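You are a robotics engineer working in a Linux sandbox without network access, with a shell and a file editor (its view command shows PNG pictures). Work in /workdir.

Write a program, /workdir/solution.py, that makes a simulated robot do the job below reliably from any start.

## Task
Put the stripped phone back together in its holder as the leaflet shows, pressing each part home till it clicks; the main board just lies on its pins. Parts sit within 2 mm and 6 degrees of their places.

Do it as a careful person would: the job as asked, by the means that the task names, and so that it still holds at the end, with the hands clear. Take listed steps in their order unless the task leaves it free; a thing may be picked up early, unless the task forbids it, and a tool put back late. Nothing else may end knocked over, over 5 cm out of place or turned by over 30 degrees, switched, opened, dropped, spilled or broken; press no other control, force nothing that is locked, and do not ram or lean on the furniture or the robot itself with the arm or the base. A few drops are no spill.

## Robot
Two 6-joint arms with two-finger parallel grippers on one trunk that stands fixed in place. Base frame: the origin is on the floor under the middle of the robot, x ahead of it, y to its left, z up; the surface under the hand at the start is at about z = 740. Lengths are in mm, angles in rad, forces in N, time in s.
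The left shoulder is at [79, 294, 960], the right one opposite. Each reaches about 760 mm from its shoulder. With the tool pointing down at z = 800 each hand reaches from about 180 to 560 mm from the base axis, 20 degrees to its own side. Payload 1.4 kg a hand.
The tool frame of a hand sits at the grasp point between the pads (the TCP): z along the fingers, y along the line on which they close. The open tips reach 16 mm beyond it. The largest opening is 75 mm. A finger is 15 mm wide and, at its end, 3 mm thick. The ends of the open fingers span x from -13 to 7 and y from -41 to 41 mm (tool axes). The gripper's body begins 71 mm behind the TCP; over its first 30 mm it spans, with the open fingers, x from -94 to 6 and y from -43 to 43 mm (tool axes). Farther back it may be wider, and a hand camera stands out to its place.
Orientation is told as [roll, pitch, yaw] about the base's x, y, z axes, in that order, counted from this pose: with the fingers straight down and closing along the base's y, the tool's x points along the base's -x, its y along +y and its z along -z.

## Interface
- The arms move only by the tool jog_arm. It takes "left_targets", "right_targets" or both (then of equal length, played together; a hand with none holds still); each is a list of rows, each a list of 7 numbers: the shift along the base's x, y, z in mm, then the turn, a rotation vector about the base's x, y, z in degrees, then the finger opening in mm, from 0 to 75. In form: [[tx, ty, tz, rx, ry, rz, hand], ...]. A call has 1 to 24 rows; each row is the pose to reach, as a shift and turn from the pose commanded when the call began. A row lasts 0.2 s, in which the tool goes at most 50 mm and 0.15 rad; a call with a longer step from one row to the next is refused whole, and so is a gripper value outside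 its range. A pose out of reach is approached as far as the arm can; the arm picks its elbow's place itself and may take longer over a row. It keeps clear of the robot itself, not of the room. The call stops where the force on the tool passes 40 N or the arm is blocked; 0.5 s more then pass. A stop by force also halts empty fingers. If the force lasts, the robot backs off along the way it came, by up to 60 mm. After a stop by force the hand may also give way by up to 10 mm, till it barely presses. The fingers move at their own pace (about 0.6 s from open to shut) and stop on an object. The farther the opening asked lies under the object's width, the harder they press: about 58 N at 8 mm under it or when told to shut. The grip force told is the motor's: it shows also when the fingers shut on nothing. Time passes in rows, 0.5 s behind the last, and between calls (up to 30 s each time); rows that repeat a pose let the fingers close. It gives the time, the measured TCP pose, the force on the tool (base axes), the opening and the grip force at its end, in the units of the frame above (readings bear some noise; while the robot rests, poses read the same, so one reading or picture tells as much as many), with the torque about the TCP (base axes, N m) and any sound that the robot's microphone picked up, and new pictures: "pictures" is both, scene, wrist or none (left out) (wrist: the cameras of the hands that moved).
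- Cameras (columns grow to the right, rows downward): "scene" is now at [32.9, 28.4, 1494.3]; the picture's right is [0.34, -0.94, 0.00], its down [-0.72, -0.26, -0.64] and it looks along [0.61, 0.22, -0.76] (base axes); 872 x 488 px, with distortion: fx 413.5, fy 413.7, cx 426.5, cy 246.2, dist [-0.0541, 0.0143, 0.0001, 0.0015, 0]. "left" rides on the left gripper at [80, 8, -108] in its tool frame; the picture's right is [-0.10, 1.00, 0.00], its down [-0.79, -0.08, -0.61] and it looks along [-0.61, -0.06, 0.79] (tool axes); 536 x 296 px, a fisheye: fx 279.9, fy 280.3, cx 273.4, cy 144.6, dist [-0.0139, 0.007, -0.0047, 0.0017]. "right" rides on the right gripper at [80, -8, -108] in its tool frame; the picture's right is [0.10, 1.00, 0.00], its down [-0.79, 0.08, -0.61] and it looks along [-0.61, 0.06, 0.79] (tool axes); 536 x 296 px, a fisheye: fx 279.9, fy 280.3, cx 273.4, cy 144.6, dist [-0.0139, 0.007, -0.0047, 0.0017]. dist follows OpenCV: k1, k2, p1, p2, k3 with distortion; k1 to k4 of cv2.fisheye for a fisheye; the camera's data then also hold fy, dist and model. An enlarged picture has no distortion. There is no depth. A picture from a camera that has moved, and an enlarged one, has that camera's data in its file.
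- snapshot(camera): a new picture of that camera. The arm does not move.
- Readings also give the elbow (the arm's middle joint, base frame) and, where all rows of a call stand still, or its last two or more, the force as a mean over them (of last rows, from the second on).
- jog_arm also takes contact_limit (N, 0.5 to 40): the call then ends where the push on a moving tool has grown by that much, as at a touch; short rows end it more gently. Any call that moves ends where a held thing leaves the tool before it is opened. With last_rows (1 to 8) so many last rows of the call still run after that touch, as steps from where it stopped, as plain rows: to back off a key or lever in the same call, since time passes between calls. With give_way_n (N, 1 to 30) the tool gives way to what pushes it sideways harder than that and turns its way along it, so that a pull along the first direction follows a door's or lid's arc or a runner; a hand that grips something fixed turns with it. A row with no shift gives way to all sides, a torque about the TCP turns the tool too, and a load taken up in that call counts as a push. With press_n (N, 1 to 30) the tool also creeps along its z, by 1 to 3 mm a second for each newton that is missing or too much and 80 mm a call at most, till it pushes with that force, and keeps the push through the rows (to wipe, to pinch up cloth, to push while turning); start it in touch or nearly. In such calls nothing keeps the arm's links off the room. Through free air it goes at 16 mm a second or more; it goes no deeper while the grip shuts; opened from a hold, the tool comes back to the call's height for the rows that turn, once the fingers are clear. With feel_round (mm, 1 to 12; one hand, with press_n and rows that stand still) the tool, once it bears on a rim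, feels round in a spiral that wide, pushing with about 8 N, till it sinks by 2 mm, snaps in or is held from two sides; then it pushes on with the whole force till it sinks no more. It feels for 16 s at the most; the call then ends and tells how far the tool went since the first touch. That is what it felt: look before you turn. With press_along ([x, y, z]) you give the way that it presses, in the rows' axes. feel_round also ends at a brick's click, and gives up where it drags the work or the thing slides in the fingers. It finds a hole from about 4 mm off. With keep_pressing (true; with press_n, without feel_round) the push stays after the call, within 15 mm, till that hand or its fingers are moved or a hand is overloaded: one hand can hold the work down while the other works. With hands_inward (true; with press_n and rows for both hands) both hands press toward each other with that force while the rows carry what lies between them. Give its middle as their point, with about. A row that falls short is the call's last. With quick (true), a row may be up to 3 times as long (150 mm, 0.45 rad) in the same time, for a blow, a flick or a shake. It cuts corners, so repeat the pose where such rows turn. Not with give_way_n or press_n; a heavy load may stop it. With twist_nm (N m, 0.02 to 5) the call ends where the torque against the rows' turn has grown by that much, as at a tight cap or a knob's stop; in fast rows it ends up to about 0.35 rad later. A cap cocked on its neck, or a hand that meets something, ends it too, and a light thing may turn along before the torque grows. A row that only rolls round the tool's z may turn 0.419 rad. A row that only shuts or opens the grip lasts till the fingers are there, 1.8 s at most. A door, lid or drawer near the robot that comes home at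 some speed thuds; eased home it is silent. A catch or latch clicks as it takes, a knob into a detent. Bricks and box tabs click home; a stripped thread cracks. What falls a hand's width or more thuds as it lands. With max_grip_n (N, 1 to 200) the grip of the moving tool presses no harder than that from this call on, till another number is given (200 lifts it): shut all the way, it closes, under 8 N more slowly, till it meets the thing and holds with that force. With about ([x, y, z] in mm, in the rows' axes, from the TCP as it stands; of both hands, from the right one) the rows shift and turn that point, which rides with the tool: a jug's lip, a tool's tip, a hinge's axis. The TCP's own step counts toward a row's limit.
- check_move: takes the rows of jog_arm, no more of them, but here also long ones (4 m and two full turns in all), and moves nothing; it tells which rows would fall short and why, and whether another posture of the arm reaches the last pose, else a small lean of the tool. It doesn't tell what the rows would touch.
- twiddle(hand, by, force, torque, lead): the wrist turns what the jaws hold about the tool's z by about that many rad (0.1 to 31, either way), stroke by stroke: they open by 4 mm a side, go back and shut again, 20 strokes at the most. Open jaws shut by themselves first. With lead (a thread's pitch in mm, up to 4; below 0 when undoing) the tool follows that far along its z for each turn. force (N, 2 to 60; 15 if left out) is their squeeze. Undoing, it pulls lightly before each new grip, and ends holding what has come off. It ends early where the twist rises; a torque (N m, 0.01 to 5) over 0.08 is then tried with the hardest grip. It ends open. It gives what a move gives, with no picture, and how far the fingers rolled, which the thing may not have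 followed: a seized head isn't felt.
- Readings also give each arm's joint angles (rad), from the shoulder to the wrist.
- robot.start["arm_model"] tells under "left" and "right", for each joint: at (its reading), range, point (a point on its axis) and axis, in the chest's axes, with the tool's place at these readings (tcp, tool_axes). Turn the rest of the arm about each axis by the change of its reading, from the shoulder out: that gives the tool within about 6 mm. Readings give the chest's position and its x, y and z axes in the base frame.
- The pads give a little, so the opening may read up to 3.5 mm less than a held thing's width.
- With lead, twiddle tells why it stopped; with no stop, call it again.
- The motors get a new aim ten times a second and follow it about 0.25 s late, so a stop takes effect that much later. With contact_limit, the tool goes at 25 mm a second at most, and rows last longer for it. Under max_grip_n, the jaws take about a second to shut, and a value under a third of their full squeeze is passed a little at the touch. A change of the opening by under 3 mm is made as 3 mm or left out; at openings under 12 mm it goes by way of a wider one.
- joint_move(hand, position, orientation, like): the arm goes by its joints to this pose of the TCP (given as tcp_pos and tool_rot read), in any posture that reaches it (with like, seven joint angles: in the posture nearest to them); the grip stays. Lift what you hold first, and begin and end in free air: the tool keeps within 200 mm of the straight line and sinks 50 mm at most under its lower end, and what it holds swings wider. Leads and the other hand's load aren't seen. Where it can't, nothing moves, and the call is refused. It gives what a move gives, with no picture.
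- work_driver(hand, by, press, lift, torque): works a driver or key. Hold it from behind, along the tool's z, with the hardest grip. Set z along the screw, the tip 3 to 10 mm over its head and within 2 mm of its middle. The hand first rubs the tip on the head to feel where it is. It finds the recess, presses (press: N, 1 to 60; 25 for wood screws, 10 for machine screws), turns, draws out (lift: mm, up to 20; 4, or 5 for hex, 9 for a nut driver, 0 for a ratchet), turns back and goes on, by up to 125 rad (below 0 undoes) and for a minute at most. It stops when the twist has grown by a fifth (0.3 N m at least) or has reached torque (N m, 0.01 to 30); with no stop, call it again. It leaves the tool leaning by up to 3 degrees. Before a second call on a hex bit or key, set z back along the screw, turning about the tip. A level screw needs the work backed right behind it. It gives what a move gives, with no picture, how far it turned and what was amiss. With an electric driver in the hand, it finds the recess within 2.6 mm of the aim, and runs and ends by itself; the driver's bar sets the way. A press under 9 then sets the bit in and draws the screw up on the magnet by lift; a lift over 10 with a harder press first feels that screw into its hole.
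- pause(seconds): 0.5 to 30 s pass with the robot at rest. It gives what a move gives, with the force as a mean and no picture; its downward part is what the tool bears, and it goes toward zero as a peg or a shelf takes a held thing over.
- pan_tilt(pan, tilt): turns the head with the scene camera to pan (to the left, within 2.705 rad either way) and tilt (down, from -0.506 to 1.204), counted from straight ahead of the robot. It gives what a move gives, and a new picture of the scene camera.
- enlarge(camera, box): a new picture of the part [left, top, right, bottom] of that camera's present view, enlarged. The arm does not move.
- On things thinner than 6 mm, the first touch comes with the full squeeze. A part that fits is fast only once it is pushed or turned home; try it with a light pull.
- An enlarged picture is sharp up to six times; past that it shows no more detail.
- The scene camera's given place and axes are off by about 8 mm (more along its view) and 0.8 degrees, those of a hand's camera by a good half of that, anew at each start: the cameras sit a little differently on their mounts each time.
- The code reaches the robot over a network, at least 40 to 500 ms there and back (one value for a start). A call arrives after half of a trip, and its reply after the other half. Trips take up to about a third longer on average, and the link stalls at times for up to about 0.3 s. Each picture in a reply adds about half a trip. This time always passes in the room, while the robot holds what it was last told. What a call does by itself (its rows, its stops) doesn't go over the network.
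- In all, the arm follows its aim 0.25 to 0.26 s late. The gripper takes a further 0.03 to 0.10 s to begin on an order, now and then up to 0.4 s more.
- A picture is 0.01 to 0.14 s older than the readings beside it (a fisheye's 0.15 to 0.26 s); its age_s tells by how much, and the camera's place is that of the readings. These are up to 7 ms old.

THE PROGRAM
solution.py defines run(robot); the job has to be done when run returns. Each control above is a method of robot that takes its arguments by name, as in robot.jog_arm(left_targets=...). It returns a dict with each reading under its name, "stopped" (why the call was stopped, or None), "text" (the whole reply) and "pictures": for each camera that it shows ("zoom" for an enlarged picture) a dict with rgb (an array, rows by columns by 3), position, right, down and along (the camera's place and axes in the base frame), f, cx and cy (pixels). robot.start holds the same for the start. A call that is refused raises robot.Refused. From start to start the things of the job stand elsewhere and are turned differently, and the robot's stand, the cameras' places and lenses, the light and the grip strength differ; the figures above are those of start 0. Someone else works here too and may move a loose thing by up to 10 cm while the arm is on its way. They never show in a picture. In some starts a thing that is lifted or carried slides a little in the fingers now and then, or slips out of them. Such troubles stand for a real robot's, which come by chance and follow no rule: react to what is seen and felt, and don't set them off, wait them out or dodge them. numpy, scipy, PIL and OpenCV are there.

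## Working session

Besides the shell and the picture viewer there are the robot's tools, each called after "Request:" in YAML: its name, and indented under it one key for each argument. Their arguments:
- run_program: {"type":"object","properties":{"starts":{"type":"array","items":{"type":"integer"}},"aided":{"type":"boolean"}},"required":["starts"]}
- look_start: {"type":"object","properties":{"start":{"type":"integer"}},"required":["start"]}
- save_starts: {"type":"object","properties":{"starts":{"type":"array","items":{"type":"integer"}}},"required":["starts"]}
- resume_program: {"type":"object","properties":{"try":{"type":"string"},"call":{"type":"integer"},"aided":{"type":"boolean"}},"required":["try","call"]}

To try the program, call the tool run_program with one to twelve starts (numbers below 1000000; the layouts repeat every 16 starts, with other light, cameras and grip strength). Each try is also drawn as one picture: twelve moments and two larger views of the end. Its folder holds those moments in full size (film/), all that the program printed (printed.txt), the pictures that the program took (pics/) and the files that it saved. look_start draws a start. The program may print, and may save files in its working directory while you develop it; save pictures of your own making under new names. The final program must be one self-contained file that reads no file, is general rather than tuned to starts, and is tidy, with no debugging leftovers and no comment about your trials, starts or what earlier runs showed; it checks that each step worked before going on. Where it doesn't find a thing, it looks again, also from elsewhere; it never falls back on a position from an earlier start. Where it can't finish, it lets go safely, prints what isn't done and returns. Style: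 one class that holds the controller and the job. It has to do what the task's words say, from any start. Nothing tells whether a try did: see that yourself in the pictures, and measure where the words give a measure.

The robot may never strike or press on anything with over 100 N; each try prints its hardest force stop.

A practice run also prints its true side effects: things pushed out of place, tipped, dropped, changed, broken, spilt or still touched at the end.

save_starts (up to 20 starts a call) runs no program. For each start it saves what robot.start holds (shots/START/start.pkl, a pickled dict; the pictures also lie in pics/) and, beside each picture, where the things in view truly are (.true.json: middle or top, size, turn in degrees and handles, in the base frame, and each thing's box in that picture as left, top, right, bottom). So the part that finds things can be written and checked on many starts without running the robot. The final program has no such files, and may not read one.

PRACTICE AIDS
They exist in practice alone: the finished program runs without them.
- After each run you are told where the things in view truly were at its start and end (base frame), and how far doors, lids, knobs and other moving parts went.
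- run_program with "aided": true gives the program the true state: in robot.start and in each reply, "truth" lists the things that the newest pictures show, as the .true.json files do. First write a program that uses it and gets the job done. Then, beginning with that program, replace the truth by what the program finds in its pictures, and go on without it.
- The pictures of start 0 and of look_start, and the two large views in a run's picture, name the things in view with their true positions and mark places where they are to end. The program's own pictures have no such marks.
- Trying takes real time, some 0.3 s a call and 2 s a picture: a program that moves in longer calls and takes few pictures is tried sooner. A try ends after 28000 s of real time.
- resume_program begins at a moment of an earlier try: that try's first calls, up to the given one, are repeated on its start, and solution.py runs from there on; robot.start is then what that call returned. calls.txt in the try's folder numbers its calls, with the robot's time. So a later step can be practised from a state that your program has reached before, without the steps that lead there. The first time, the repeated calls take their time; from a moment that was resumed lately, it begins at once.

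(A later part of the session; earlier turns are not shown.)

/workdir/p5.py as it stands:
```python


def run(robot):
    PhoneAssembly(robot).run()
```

```bash
cd /workdir && wc -l p1.py p2.py p3.py p4.py p5.py dev.py && cat p1.py
```

```text
  303 p1.py
  250 p2.py
   54 p3.py
  788 p4.py
    4 p5.py
   89 dev.py
 1488 total
"""Put the stripped phone back together in its holder.

All poses are 4 x 4 matrices in the phone's own axes: the origin in the middle of its floor, X across
it, Y toward its camera end, Z up. Lengths are in mm, angles in rad, forces in N.
"""
import itertools
from contextlib import suppress
from types import SimpleNamespace as Record

import cv2
import numpy as np
from numpy.linalg import LinAlgError, inv, norm, solve
from scipy.spatial import ConvexHull
from scipy.spatial.transform import Rotation


# ---------------------------------------------------------------------------------------- geometry

def pose(x=0.0, y=0.0, z=0.0, yaw=0.0):
    return motion([x, y, z, 0, 0, yaw])


def motion(twist):
    """The pose that a shift and a rotation vector describe."""
    matrix = np.eye(4)
    matrix[:3, :3] = cv2.Rodrigues(np.array(twist[3:], float))[0]
    matrix[:3, 3] = twist[:3]
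    return matrix


def twist_of(matrix):
    return np.r_[matrix[:3, 3], Rotation.from_matrix(matrix[:3, :3]).as_rotvec()]


def axes_at(axes, place):
    matrix = np.eye(4)
    matrix[:3, :3] = np.transpose(axes)
    matrix[:3, 3] = place
    return matrix


def apply(matrix, points):
    return np.asarray(points) @ matrix[:3, :3].T + matrix[:3, 3]


def yaw_of(matrix):
    return np.arctan2(matrix[1, 0], matrix[0, 0])


def tilt_of(matrix):
    return np.arccos(np.clip(matrix[2, 2], -1, 1))


def levelled(matrix, z):
    return pose(*matrix[:2, 3], z, yaw_of(matrix))


def apart(first, second):
    """The level distance between two poses."""
    return norm(first[:2, 3] - second[:2, 3])


def differ(first, second, spread):
    """Whether two poses lie farther apart than that covariance explains."""
    twist = twist_of(inv(first) @ second)
    return twist @ solve(spread, twist) > 18


def slopes(function, size, step=1e-3):
    """The value of a function at zero, and its Jacobian there."""
    value = function(np.zeros(size))
    return value, np.array([(function(d) - value) / step for d in step * np.eye(size)]).T


def variances(*deviations):
    return np.diag(np.square(deviations))


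def carried(spread, matrix):
    """The covariance of a twist about the axes of a pose, told in the axes in which that pose is given."""
    slope = slopes(lambda twist: twist_of(matrix @ motion(twist) @ inv(matrix)), 6, 1e-6)[1]
    return slope @ spread @ slope.T


def ramp(start, end, steps):
    return [start + (end - start) * k / steps for k in range(1, steps + 1)]


def rect(x, y, width, length):
    return np.array([[-1, -1], [1, -1], [1, 1], [-1, 1]]) * [width / 2, length / 2] + [x, y]


def disc(x, y, radius, sides=20):
    angles = np.arange(sides) * 2 * np.pi / sides
    return np.c_[np.cos(angles), np.sin(angles)] * radius * (1 + 3.3 / sides ** 2) + [x, y]


def stack(*layers):
    """The corners of a convex solid from outlines, each followed by its height."""
    return np.vstack([np.c_[outline, np.full(len(outline), z)] for outline, z in zip(layers[::2], layers[1::2])])


def prism(outline, low, high):
    return stack(outline, low, outline, high)


def mark(outline, z):
    """Something printed or stuck on a face at that height."""
    return prism(outline, z - 0.1, z + 0.01)


def rounded(x, y, width, length, radius):
    turns = np.pi + (np.arange(4)[:, None] * 2 + np.arange(3)).ravel() * np.pi / 4
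    core = np.repeat(rect(x, y, width - 2 * radius, length - 2 * radius), 3, axis=0)
    return core + radius * np.c_[np.cos(turns), np.sin(turns)]


def pebble(x, y, width, length, low, high, edge, corner):
    """A box whose upper edges and upright corners are rounded with these radii."""
    return np.vstack([stack(rounded(x, y, width - 2 * inset, length - 2 * inset, corner - inset), z)
                      for inset, z in ((0, low), (0, high - edge), (0.3 * edge, high - 0.3 * edge), (edge, high))])


def walls(x, y, width, length, section):
    """Four walls round an opening; their section is given as (distance outward, height)."""
    rings = np.array([stack(rect(x, y, width + 2 * out, length + 2 * out), z) for out, z in section])
    return [(rings[:, [k, (k + 1) % 4]].reshape(-1, 3), "dark") for k in range(4)]


def build(*solids, shade=0.4):
    """A model, for tracing rays and edges, from convex solids given as (corners, material).
    shade: how much darker its sides look than its top."""
    planes, edges, owners, feet = [], [], [], []
    for index, (corners, _) in enumerate(solids):
        faces = ConvexHull(corners).equations
        faces = faces[np.unique(faces.round(5) + 0.0, axis=0, return_index=True)[1]]
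        on_face = (np.abs(corners @ faces[:, :3].T + faces[:, 3]) < 1e-5).astype(int)
        ends = corners[np.argwhere(np.triu(on_face @ on_face.T >= 2, 1))]
        low, high = corners[:, 2].min(), corners[:, 2].max()
        if high - low < 0.2:
            ends = ends[ends[:, :, 2].min(1) == high]
        planes.append(faces)
        edges.append(ends)
        owners += [index] * len(ends)
        feet.append((ends[:, :, 2].max(1) == low) & (high - low > 1))
    return Record(planes=np.vstack(planes).astype(np.float32), edges=np.vstack(edges), owners=np.array(owners),
                  feet=np.concatenate(feet), firsts=np.cumsum([0] + [len(p) for p in planes[:-1]]),
                  materials=np.array([list(COLOURS).index(material) for _, material in solids]), shade=shade,
                  solids=solids)


def joined(scene):
    """One model from (model, pose) pairs."""
    return build(*[(apply(place, corners), material) for model, place in scene for corners, material in model.solids],
                 shade=0)


def trace(model, origins, rays):
    """How far along each ray the model is met, which of its solids, and how level the face is there."""
    toward = rays.astype(np.float32) @ model.planes[:, :3].T
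    toward[np.abs(toward) < 1e-9] = 1e-9
    reach = -(origins.astype(np.float32) @ model.planes[:, :3].T + model.planes[:, 3]) / toward
    enter = np.maximum.reduceat(np.where(toward < 0, reach, -1e9), model.firsts, axis=1)
    leave = np.minimum.reduceat(np.where(toward > 0, reach, 1e9), model.firsts, axis=1)
    enter[(enter > leave) | (enter < 0)] = 1e6
    depth = enter.min(1)
    level = model.planes[np.abs(reach - depth[:, None]).argmin(1), 2] if model.shade else np.ones(len(rays))
    return depth, enter.argmin(1), level


def gap(model, points):
    """About how far the nearest of the points is outside the model."""
    beyond = points @ model.planes[:, :3].T + model.planes[:, 3]
    return np.maximum.reduceat(beyond, model.firsts, axis=1).min()


def tones(rgb):
    """Brightness and two hues on a logarithmic scale, so that their steps hardly depend on the light."""
    mix = np.array([[1 / 3, 1 / 3, 1 / 3], [2, 0, -2], [-2, 4, -2]], np.float32)
    return np.log(np.maximum(rgb, 0) + 15, dtype=np.float32) @ mix.T


def pixels(image, points):
    points = points.astype(np.float32)
    return cv2.remap(image, points[..., 0], points[..., 1], cv2.INTER_CUBIC, borderMode=cv2.BORDER_REPLICATE)


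# ------------------------------------------------------------------------------ the phone, the hand

COLOURS = dict(mat=(150, 137, 112), table=(141, 139, 129), metal=(170, 170, 168), steel=(170, 170, 168),
               dark=(66, 65, 65), grey=(85, 85, 88), white=(212, 206, 194), strip=(190, 122, 52), pink=(200, 140, 152),
               blue=(70, 100, 160), green=(65, 112, 82), gold=(160, 124, 46), yellow=(212, 180, 90),
               orange=(194, 104, 57), hand=(70, 69, 68))
MATERIALS = np.array(list(COLOURS))
TONES = tones(np.array(list(COLOURS.values())))
SHINY = np.isin(MATERIALS, ["metal", "steel"])

MAT = -30.5
STAND = MAT + 8
WALL = [(0, 0), (0, 2.1), (0.5, 2.75), (1.15, 2.75), (1.15, 0)]


def part(size, seat, solids, grip=3.5, back=0.0, mouth=2.5, turns=1, clicks=True):
    """size: of the body; seat: its foot's place in the phone; grip: how far the fingertips reach below its top;
    back: how far behind its middle they take it; mouth: how far over the seat it finds its guides;
    turns: how many ways round it fits (0: any)."""
    return Record(size=np.array(size, float), seat=pose(*seat), model=build(*solids), grip=grip, back=back,
                  mouth=mouth, turns=turns, clicks=clicks)


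def module(width, length, material):
    return pebble(0, 0, width, length, 0.1, 6, 0.42, 0.75), material


# In the order of the leaflet.
PARTS = {
    "earpiece": part((20, 11, 6), (13, 53.5, 0), [
        module(20, 11, "white"), (mark(rect(0, 2.15, 14.05, 3.55), 6), "dark"),
        (mark(rect(0, -3.5, 12.1, 3.3), 6), "strip")]),
    "camera": part((18, 16, 6), (-15, 51, 0), [
        module(18, 16, "metal"), (prism(disc(0, 2, 4.9), 6, 7.4), "dark"),
        (mark(disc(0, 2, 2.25), 7.4), "blue"), (mark(rect(0, -6.1, 12.1, 3.35), 6), "strip")]),
    "charging port": part((16, 15, 6), (0, -52, 0), [
        module(16, 15, "blue"), (mark(rect(0, -3.3, 7.9, 7.5), 6.2), "metal"),
        (mark(rect(0, 5.4, 12.15, 3.3), 6), "strip")]),
    "motor": part((12, 12, 6), (-17.5, -52, 0), [
        (stack(disc(0, 0, 5.2), 0, disc(0, 0, 6), 0.62, disc(0, 0, 6), 5.63, disc(0, 0, 5.68), 6), "gold"),
        (mark(disc(0, 0, 4.23), 6.17), "dark")], turns=0),
    "loudspeaker": part((14, 17, 6), (17.5, -51, 0), [
        module(14, 17, "dark"), (mark(rect(0, -1.75, 10.1, 9.6), 6.1), "metal"),
        (mark(rect(0, -1.75, 7.6, 7.05), 6.12), "grey"), (mark(rect(0, 6.4, 10.2, 3.3), 6), "strip")]),
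    "main board": part((48, 22, 1.6), (0, 28, 2.4), [
        (prism(rect(0, 0, 48, 21.9), -0.3, 1.6), "green"),
        (stack(rect(0, 0, 27, 15), 1.6, rect(0, 0, 27, 15), 2.7, rect(0, 0, 25.2, 12.6), 3.9), "dark"),
        (mark(rect(-20.1, -4, 6, 10.3), 1.6), "white")], grip=2.6, mouth=4.2, clicks=False),
    "shield": part((30, 18, 4), (0, 28, 4), [(prism(rounded(0, 0, 29.9, 18, 0.85), 0.25, 3.85), "metal")],
                   grip=2.8, back=-1.5, mouth=2, turns=2),
    "battery": part((44, 52, 7), (0, -13, 0), [
        (pebble(0, 0, 44, 52, 0, 7, 0.4, 0.8), "dark"), (mark(rect(0, 19.05, 42.3, 3.25), 7), "yellow"),
        (mark(rect(0, 23.5, 20.25, 3.3), 7), "strip"), (mark(rect(-6.3, -19.05, 21.1, 6.25), 7), "white")], grip=4.2),
    "back cover": part((58, 128, 10), (0, 0, 0), [
        (pebble(0, 0, 58, 128, 0.6, 10, 1.1, 2.75), "orange"), (prism(rect(0, -64, 8.65, 0.03), 3.1, 5.9), "dark"),
        *[(mark(disc(x, y, 0.6, 6), 10), "grey") for x in (14, 17, 20) for y in (-55, -52, -49)],
        (mark(disc(-15, 53, 7), 10), "dark"), (mark(disc(-2, 53, 1.95, 12), 10), "white")], grip=6.5, back=14),
}

HOLDER = Record(size=np.array([100.0, 164, 0]), turns=1, model=build(
    (pebble(0, 0, 100, 164, MAT, -17.4, 0.4, 5.2), "dark"),
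    (pebble(0, 0, 58, 128, -6, -0.05, 0.7, 2.7), "dark"),
    (prism(rect(0, 0, 51.6, 120.4), -4, 0), "metal"),
    *[(mark(rect(*gap), 0), "dark") for gap in ((17.5, -40.75, 16.6, 1.5), (-9.75, -52, 1.5, 16))],
    *[(prism(rect(0, y, 31.3, 11.8), -17.4, -2), "metal") for y in (-70, 70)],
    *[(mark(disc(x, y, 0.9, 6), -0.7), "dark") for x in (-9, 9) for y in (-70, 70)],
    *walls(0, 0, 51.6, 124.3, [(0, 0), (0, 2.5), (0.7, 2.5), (2.05, 0)]),
    *[wall for name in ("camera", "earpiece", "charging port", "loudspeaker", "motor", "battery")
      for wall in walls(*PARTS[name].seat[:2, 3], *PARTS[name].size[:2] + 0.55, WALL)],
    *[(mark(rect(x, y, width, 3.25), 0), "strip") for x, y, width in [
        (-15, 45.5, 14.15), (13, 50.35, 16.25), (0, 10.6, 20.1), (0, -46.95, 12.15), (17.5, -44.95, 10.1)]],
    (prism(rect(0, 28, 12, 12), 0, 2.25), "pink"),
    *[(prism(rect(x, 28.7, 7, 18.6), 0, 2.4), "steel") for x in (-20.5, 20.5)],
    *[(stack(disc(x, y, 1.3, 8), 2.4, disc(x, y, 1.3, 8), 5.35, disc(x, y, 0.4, 8), 7.4), "steel")
      for x, y in ((-20, 34), (20, 25))], shade=0))

BENCH = build((prism(rect(0, 0, 520, 240), MAT - 6, MAT), "mat"),
              (prism(rect(0, 0, 2000, 2000), MAT - 50, MAT - 6), "table"), shade=0)

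# The finger on the tool's +y side, from its pad's plane: its solids, and the stretches of its outline that the
# hand's camera sees, each with a number of points.
FINGER = build(
    (np.array([[6.5, 0, 16.2], [-5.2, 0, 16.2], [6.5, 3.2, 16.2], [-5.2, 3.2, 16.2],
               [6.5, 0, -12], [-31, 0, -12], [6.5, 8, -12], [-31, 8, -12]]), "hand"),
    (np.array([[6.5, 0, -12], [-31, 0, -12], [6.5, 8, -12], [-31, 8, -12],
               [6.5, 0, -71], [-86, 0, -71], [6.5, 38, -71], [-86, 38, -71]]), "hand"))
FINGER_OUTLINE = [((5.74, 6.8, -6), (5.79, 3.08, 14.99), 14), ((6.31, 2.28, 15.23), (6.46, 1.31, 15.32), 3),
                  ((6.38, 0.1, 16.05), (-3, 0.06, 16.2), 10), ((-6, 0.04, 15.15), (-22, 0.18, -2.45), 12),
                  ((-22, 0.36, -2.23), (-40, 1.51, -22.49), 8)]
PALM = build((prism(rect(-44, 0, 100, 86), -110, -71), "hand"))
PAD = np.array([(x, 0, z) for x in np.arange(6.4, -24, -0.5) for z in np.arange(16.1, 0, -0.5)
                if x > min(-8.2, -4.7 - 0.91 * (16.1 - z))])
FINGER_POINTS = np.vstack([np.linspace(a, b, 12) for a, b in FINGER.edges] + [[[-8.2, 0, 16.2], [-8.2, 3.2, 16.2]]])
WRIST_POINTS = np.array([*itertools.product((-94, 6), (-43, 43), (-71, -101)),
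                         *itertools.product((60, 100), (-28, 0, 28), (-92, -135))])
MIRROR = np.diag([1.0, -1, 1, 1])
DOWN = axes_at([[0, -1, 0], [-1, 0, 0], [0, 0, -1]], [0, 0, 0])


def hand_scene(tool, opening):
    finger = pose(y=opening / 2)
    return [(FINGER, tool @ finger), (FINGER, tool @ MIRROR @ finger), (PALM, tool)]


def hand_points(opening):
    finger = FINGER_POINTS + [0, opening / 2, 0]
    return np.vstack([finger, finger * [1, -1, 1], WRIST_POINTS])


def fingers_at(place, turn, lean, depth):
    """The tool's pose with its pads that deep below a place, turned about the vertical and leaning forward."""
    tool = pose(yaw=turn) @ motion([0, 0, 0, lean, 0, 0]) @ DOWN
    pad = apply(tool, PAD)
    lowest = pad[:, 2].min()
    tool[:3, 3] = -np.r_[pad[pad[:, 2] <= lowest + depth, :2].mean(0), lowest + depth]
    return pose(*place) @ tool
```

```bash
cd /workdir && cat p2.py p3.py
```

```text
# ------------------------------------------------------------------------------------------ vision

def view_of(picture):
    """An enlarged picture as a pinhole view."""
    return Record(rgb=cv2.GaussianBlur(picture["rgb"].astype(np.float32), (0, 0), 0.8), f=picture["f"],
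                  centre=np.array([picture["cx"], picture["cy"]]), size=np.array(picture["rgb"].shape[1::-1]),
                  given=camera_of(picture))


def camera_of(picture):
    return axes_at([picture["right"], picture["down"], picture["along"]], picture["position"])


def project(view, points):
    return points[..., :2] / np.maximum(points[..., 2:], 5) * view.f + view.centre


def rays_of(view, spots):
    return np.c_[(spots - view.centre) / view.f, np.ones(len(spots))]


def inside(view, spots, margin=5):
    return ((spots > margin) & (spots < view.size - margin)).all(-1)


def render(scene, rays):
    """What the camera's rays meet among (model, pose) pairs: its depth, pair, solid, material and tone."""
    met = Record(depth=np.full(len(rays), 1e6), pair=np.full(len(rays), -1), solid=np.zeros(len(rays), int),
                 material=np.zeros(len(rays), int), shade=np.zeros(len(rays)))
    for index, (model, place) in enumerate(scene):
        back = inv(place)
        depth, solid, level = trace(model, back[None, :3, 3], rays @ back[:3, :3].T)
        near = depth < met.depth
        met.depth[near], met.pair[near], met.solid[near] = depth[near], index, solid[near]
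        met.material[near], met.shade[near] = model.materials[solid[near]], model.shade * (1 - level[near])
    met.tone = TONES[met.material] - np.outer(met.shade, [1, 0, 0])
    return met


def samples_of(view, place, edges, counts):
    """Points on edges that are in the picture, with their spots and normals there and how a twist moves them."""
    edge = np.repeat(np.arange(len(counts)), counts)
    share = (np.arange(len(edge)) - (np.cumsum(counts) - counts)[edge] + 0.5) / counts[edge]
    along = edges[edge, 1] - edges[edge, 0]
    points = edges[edge, 0] + along * share[:, None]
    seen = apply(place, points)
    spots = project(view, seen)
    normals = (project(view, apply(place, points + 1e-3 * along)) - spots)[:, ::-1] * [-1, 1]
    normals /= norm(normals, axis=1, keepdims=True) + 1e-12
    scale = view.f / seen[:, 2]
    pull = np.c_[normals, -(normals * seen[:, :2]).sum(1) / seen[:, 2]] @ place[:3, :3] * scale[:, None]
    samples = Record(edge=edge, points=points, depth=seen[:, 2], spots=spots, normals=normals, scale=scale,
                     slopes=np.c_[pull, np.cross(points, pull)])
    return only(samples, inside(view, spots) & (seen[:, 2] > 30))


def only(record, kept):
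    return Record(**{key: value[kept] for key, value in vars(record).items()})


def outline(view, model, place, others=()):
    """Samples of the model's edges that show, each with the step in tone that is expected across it."""
    ends = project(view, apply(place, model.edges))
    counts = np.clip(norm(ends[:, 1] - ends[:, 0], axis=1) / 8 + 0.82, 0, 80).astype(int)
    samples = samples_of(view, place, model.edges, counts)
    sides = [render([(model, place), *others], rays_of(view, samples.spots + way * samples.normals))
             for way in (-0.4, 0.4)]
    own = [(side.pair == 0) & (side.solid == model.owners[samples.edge]) & (np.abs(side.depth - samples.depth) < 0.8)
           for side in sides]
    hidden = [(side.depth < samples.depth - 0.8) | (MATERIALS[side.material] == "hand") for side in sides]
    samples.step = sides[1].tone - sides[0].tone
    samples.unsure = (SHINY[sides[0].material] | SHINY[sides[1].material]) & (np.abs(samples.step[:, 0]) < 0.7)
    toward = inv(place)[:3, 3] - samples.points
    shaded = (model.feet[samples.edge] & (np.abs(sides[0].depth - sides[1].depth) < 0.6)
              & (toward[:, 2] < 0.9 * norm(toward, axis=1)))
    crease = own[0] & samples.unsure & (np.abs(samples.step[:, 0]) > 0.37)
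    border = (own[0] != own[1]) & (norm(samples.step, axis=1) > 0.2)
    return only(samples, (crease | border) & ~hidden[0] & ~hidden[1] & ~shaded)


def finger_outline(view, opening, place):
    """Samples of the outlines of both fingers, for the tool at that place."""
    edges = np.array([stretch[:2] for stretch in FINGER_OUTLINE]) + [0, opening / 2, 0]
    samples = samples_of(view, place, np.vstack([edges, edges[:, ::-1] * [1, -1, 1]]),
                         np.array([stretch[2] for stretch in FINGER_OUTLINE] * 2))
    samples.step = np.tile([1.0, 0, 0], (len(samples.edge), 1))
    samples.unsure = np.zeros(len(samples.edge), bool)
    return samples


def profiles(view, samples, reach):
    """Across each sample: the offsets, the picture's slope there, and how well that is the expected step."""
    offsets = np.arange(-reach - 1, reach + 1.1)
    lines = samples.spots[:, None] + offsets[:, None] * samples.normals[:, None]
    aside = samples.normals[:, None, ::-1] * [1, -1]
    colours = sum(pixels(view.rgb, lines + way * aside) for way in (-2, 0, 2)) / 3
    tone = tones(colours)
    change = tone[:, 2:] - tone[:, :-2]
    way = samples.step * ~np.outer(samples.unsure, [True, False, False])
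    free = 0.5 * samples.unsure
    match = (change @ way[..., None])[..., 0] + np.abs(change[..., 0]) * free[:, None]
    return offsets[1:-1], colours[:, 2:] - colours[:, :-2], match / np.hypot(norm(way, axis=1), free)[:, None]


def sweep(view, samples, spread, reach):
    """The twist within that spread that lays the samples best on edges, sought three directions at a time."""
    offsets, _, match = profiles(view, samples, reach)
    match = np.clip(match, 0, 0.15) + 0.1 * np.clip(match, 0, 1)
    match = cv2.GaussianBlur(match, (2 * (reach // 4) + 1, 1), reach / 12 + 0.3)
    root = np.linalg.cholesky(spread)
    _, sizes, ways = np.linalg.svd(samples.slopes @ root, full_matrices=False)
    ways = ways @ root.T * np.minimum(3, 0.7 * reach * np.sqrt(len(match)) / (sizes + 1e-9))[:, None]
    grid = np.mgrid[-1:1:17j, -1:1:17j, -1:1:13j].reshape(3, -1).T
    best = np.zeros(6)
    for first, span in ((0, 1), (3, 1), (0, 0.3), (2, 0.4)):
        twists = best + span * grid @ ways[first:first + 3]
        index = np.clip(np.rint(twists @ samples.slopes.T - offsets[0]).astype(int), 0, len(offsets) - 1)
        score = match[np.arange(len(match)), index].mean(1)
        best = twists[np.argmax(score * (1 - 0.01 * ((twists @ inv(spread)) * twists).sum(1)))]
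    return best


def edge_offsets(view, samples, reach):
    """Where the edge near each sample lies, and whether there is one."""
    offsets, slope, match = profiles(view, samples, reach + 1)
    rows = np.arange(len(match))
    peak = (match * np.exp(-0.5 * (offsets / reach) ** 2))[:, 1:-1].argmax(1) + 1
    found = match[rows, peak] > 0.04
    height = (slope @ slope[rows, peak][..., None])[..., 0]
    for _ in range(2):
        peak = np.clip(peak + height[rows[:, None], peak[:, None] + [-1, 0, 1]].argmax(1) - 1, 1, len(offsets) - 2)
    before, top, after = (height[rows, peak + k] for k in (-1, 0, 1))
    found &= (top >= before) & (top >= after)
    return offsets[peak] + 0.5 * (before - after) / np.minimum(before - 2 * top + after, -1e-9), found


def fit(view, sampler, guess, spread):
    """Fit the edges that the sampler gives for a pose to the picture, near a guess with that covariance.
    Gives the pose, its covariance, and the share and number of the samples that agree."""
    result = Record(place=guess, prior=spread, spread=spread, share=0.0, count=0)
    samples = sampler(guess)
    if len(samples.edge) < 12:
        return result
    reach = min(60, 3 * np.sqrt(np.mean((samples.slopes @ spread) * samples.slopes) * 6))
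    place, narrowing = guess, 1.0
    while reach * narrowing > 5 and len(samples.edge) >= 12:
        place = place @ motion(sweep(view, samples, spread * narrowing ** 2, int(reach * narrowing) + 2))
        samples = sampler(place)
        narrowing *= 0.4
    prior = np.diag(np.r_[np.zeros(6), 4.0])
    prior[:6, :6] = inv(spread)
    unit = max(1, 0.18 * np.median(samples.scale)) if len(samples.edge) else 1
    for stage, reach in enumerate(np.rint(unit * np.array([4.5, 3, 3]))):
        if len(samples.edge) < 12:
            return result
        offsets, found = edge_offsets(view, samples, reach)
        matrix = np.c_[samples.slopes, -np.tanh(3 * samples.step[:, 0]) * ~samples.unsure]
        start = np.r_[twist_of(inv(place) @ guess), 0]
        noise = 0.25 + np.bincount(samples.edge)[samples.edge] * ((0.04 * samples.scale) ** 2 + 0.02)
        change = np.zeros(7)
        for width in (1, 0.6, 0.4, 0.3, 0.3, 0.3):
            weights = found / (1 + ((offsets - matrix @ change) / (width * reach)) ** 2) ** 2 / noise
            information = matrix.T * weights @ matrix
            change = solve(information + prior, matrix.T @ (weights * offsets) + prior @ start)
        place = place @ motion(change[:6])
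        agree = found & (np.abs(offsets - matrix @ change) < 1.2 * unit)
        samples = sampler(place) if stage == 0 else moved(samples, change[:6])
    return Record(place=place, prior=spread, spread=inv(information + prior)[:6, :6], share=agree.mean(),
                  count=len(agree))


def moved(samples, twist):
    samples.spots = samples.spots + samples.normals * (samples.slopes @ twist)[:, None]
    return samples


def evidence(view, model, place, others):
    """How well the model at that place explains what the other things leave unexplained there, up to 1."""
    spots = project(view, apply(place, model.edges.reshape(-1, 3)))
    margin = 0.2 * np.ptp(spots, axis=0)
    grid = np.dstack(np.meshgrid(*np.linspace(spots.min(0) - margin, spots.max(0) + margin, 40).T))
    shown = inside(view, grid).ravel()
    rays = rays_of(view, grid.reshape(-1, 2)[shown])
    there, absent = render([(model, place), *others], rays), render(others, rays)
    own = there.pair == 0
    if own.sum() < 100 or own.all():
        return 0.0
    seen = tones(pixels(view.rgb, grid)).reshape(-1, 3)[shown]
    seen -= np.clip(np.median((seen - there.tone)[~own], axis=0), -0.3, 0.3)
    for met in (there, absent):
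        for material in np.flatnonzero(SHINY):
            shiny = (met.material == material) & (met.shade < 0.2)
            if shiny.any():
                met.tone[shiny, 0] += np.clip(np.median((seen - met.tone)[shiny, 0]), -0.5, 0.4)
    misfits = [np.tanh((((seen - met.tone) * [1, 0.7, 0.7]) ** 2).sum(1) / 0.6) for met in (there, absent)]
    return 1 - (misfits[0].mean() + 0.02) / (misfits[1].mean() + 0.02)


def mosaic(view, tiles):
    """A view, magnified and overlaid with closer ones from the same place."""
    zoom = tiles[0].f / view.f
    rgb = cv2.resize(view.rgb, None, fx=zoom, fy=zoom)
    whole = Record(rgb=rgb, f=tiles[0].f, centre=(view.centre + 0.5) * zoom - 0.5, size=np.array(rgb.shape[1::-1]),
                   given=view.given)
    for tile in tiles:
        ratio = whole.f / tile.f
        cv2.warpAffine(tile.rgb, np.c_[ratio * np.eye(2), whole.centre - ratio * tile.centre], tuple(whole.size),
                       rgb, borderMode=cv2.BORDER_TRANSPARENT)
    return whole


def search(view, item, middle, span, swing=np.pi, count=1):
    """The likeliest poses of an item that lies on the level of a pose, within a span of it: the picture is
    laid flat on the item's top and matched with a drawing of the item, turned all ways."""
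    cell = min(item.size[:2].mean() / 20, 2.5)
    half = int(norm(item.size[:2]) / 2 / cell + 7)
    level = middle @ pose(z=item.size[2])

    def grid(nx, ny):
        y, x = np.mgrid[-ny:ny + 1, -nx:nx + 1] * cell
        return apply(level, np.dstack([x, y, 0 * x]))

    steps = (np.array(span) / cell).astype(int)
    spots = project(view, grid(*steps + half))
    blur = 0.35 * cell * view.f / level[2, 3]
    flat = cv2.GaussianBlur(tones(pixels(cv2.GaussianBlur(view.rgb, (0, 0), blur), spots)), (0, 0), 0.6)
    slope = np.array(np.gradient(flat, axis=(0, 1))) * inside(view, spots, 2)[..., None]
    slope /= np.sqrt((slope ** 2).sum((0, 3), keepdims=True) + 0.05 ** 2)
    feature = -(np.gradient(slope[0], axis=0) + np.gradient(slope[1], axis=1)).astype(np.float32)
    rays = grid(half, half).reshape(-1, 3)
    best = np.zeros(2 * steps[::-1] + 1, np.float32)
    angles = np.zeros_like(best)
    swing = min(swing, np.pi / item.turns) if item.turns else 0
    for angle in np.linspace(-swing, swing, 2 * int(np.ceil(swing / 0.132)) + 1):
        met = render([(item.model, middle @ pose(yaw=angle))], rays)
        for gleam in (0.4, -0.5) if SHINY[item.model.materials[0]] else (0,):
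            drawing = met.tone - TONES[0] + np.outer(SHINY[met.material], [gleam, 0, 0])
            drawing = cv2.GaussianBlur(drawing.reshape(2 * half + 1, -1, 3).astype(np.float32), (0, 0), 0.7)
            weight = np.sqrt((np.array(np.gradient(drawing, axis=(0, 1))) ** 2).sum((0, 3))).sum()
            score = cv2.matchTemplate(feature, drawing, cv2.TM_CCORR) / weight
            angles[score > best] = angle
            best = np.maximum(best, score)
    found = []
    for _ in range(count):
        _, score, _, (x, y) = cv2.minMaxLoc(best)
        found.append((score, middle @ pose(*(np.array([x, y]) - steps) * cell, 0, angles[y, x])))
        cv2.circle(best, (x, y), 8, 0, -1)
    return found


# -------------------------------------------------------------------------------------- kinematics

JOINTS = [0, 1, 3, 4, 5, 6]
SHOULDER = np.arange(6) == 1
STIFFNESS = np.array([80, 80, 85, 16, 8, 8]) * 1e3
FRICTION = np.array([[17, 60, 32, 21, 18, 21], [17, 47, 30, 21, 18, 21]]) * 1e-3
SCATTER = np.array([1.5, 4.0, 6.0, 2.8, 1.8, 1.6]) * 1e-3
PULSE_SHARE = np.array([0.42, 0.62, 0.58, 0.42, 0.37, 0.37])
SLIDING_SHARE = np.array([0.3, 0.5, 0.4, 0.55, 0.55, 0.5])


def forward(arm, angles):
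    """The tool's pose in the base frame, and the twist of the TCP for each joint."""
    chain, axes, points = arm.chest, [], []
    for axis, point, turn in zip(arm.axes, arm.points, angles - arm.zero):
        axes.append(chain[:3, :3] @ axis)
        points.append(apply(chain, point))
        step = motion([0, 0, 0, *axis * turn])
        step[:3, 3] = point - step[:3, :3] @ point
        chain = chain @ step
    tool = chain @ arm.tool
    return tool, np.vstack([np.cross(axes, tool[:3, 3] - points).T, np.transpose(axes)])


def shift_and_turn(start, end):
    return np.r_[end[:3, 3] - start[:3, 3], twist_of(end @ inv(start))[3:]]


def backward(arm, target, angles=(0.3, 0.8, 1.3, 0.8, 1.57, 0)):
    """The joint angles for a pose in the base frame, or None."""
    angles, weights = np.array(angles, float), np.repeat([1, 200], 3)
    for _ in range(40):
        tool, jacobian = forward(arm, angles)
        error, jacobian = weights * shift_and_turn(tool, target), jacobian * weights[:, None]
        if norm(error) < 0.01:
            return angles
        step = solve(jacobian.T @ jacobian + 20 * np.eye(6), jacobian.T @ error)
        angles = angles + step * min(1, 0.4 / np.abs(step).max())
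        angles[2] = max(angles[2], 0.05)
    return None


def leeway(arm, angles):
    """How far the joints are from the ends of their working range; the elbow needs three times as much."""
    if angles is None:
        return -1.0
    return (np.minimum(angles - arm.low, arm.high - angles) / [1, 1, 3, 1, 1, 1]).min()


def tool_read(reading, name):
    turn = Rotation.from_euler("xyz", reading[name + "_tool_rot"]).as_matrix() @ np.diag([-1, 1, -1])
    return axes_at(turn.T, reading[name + "_tcp_pos"])
```

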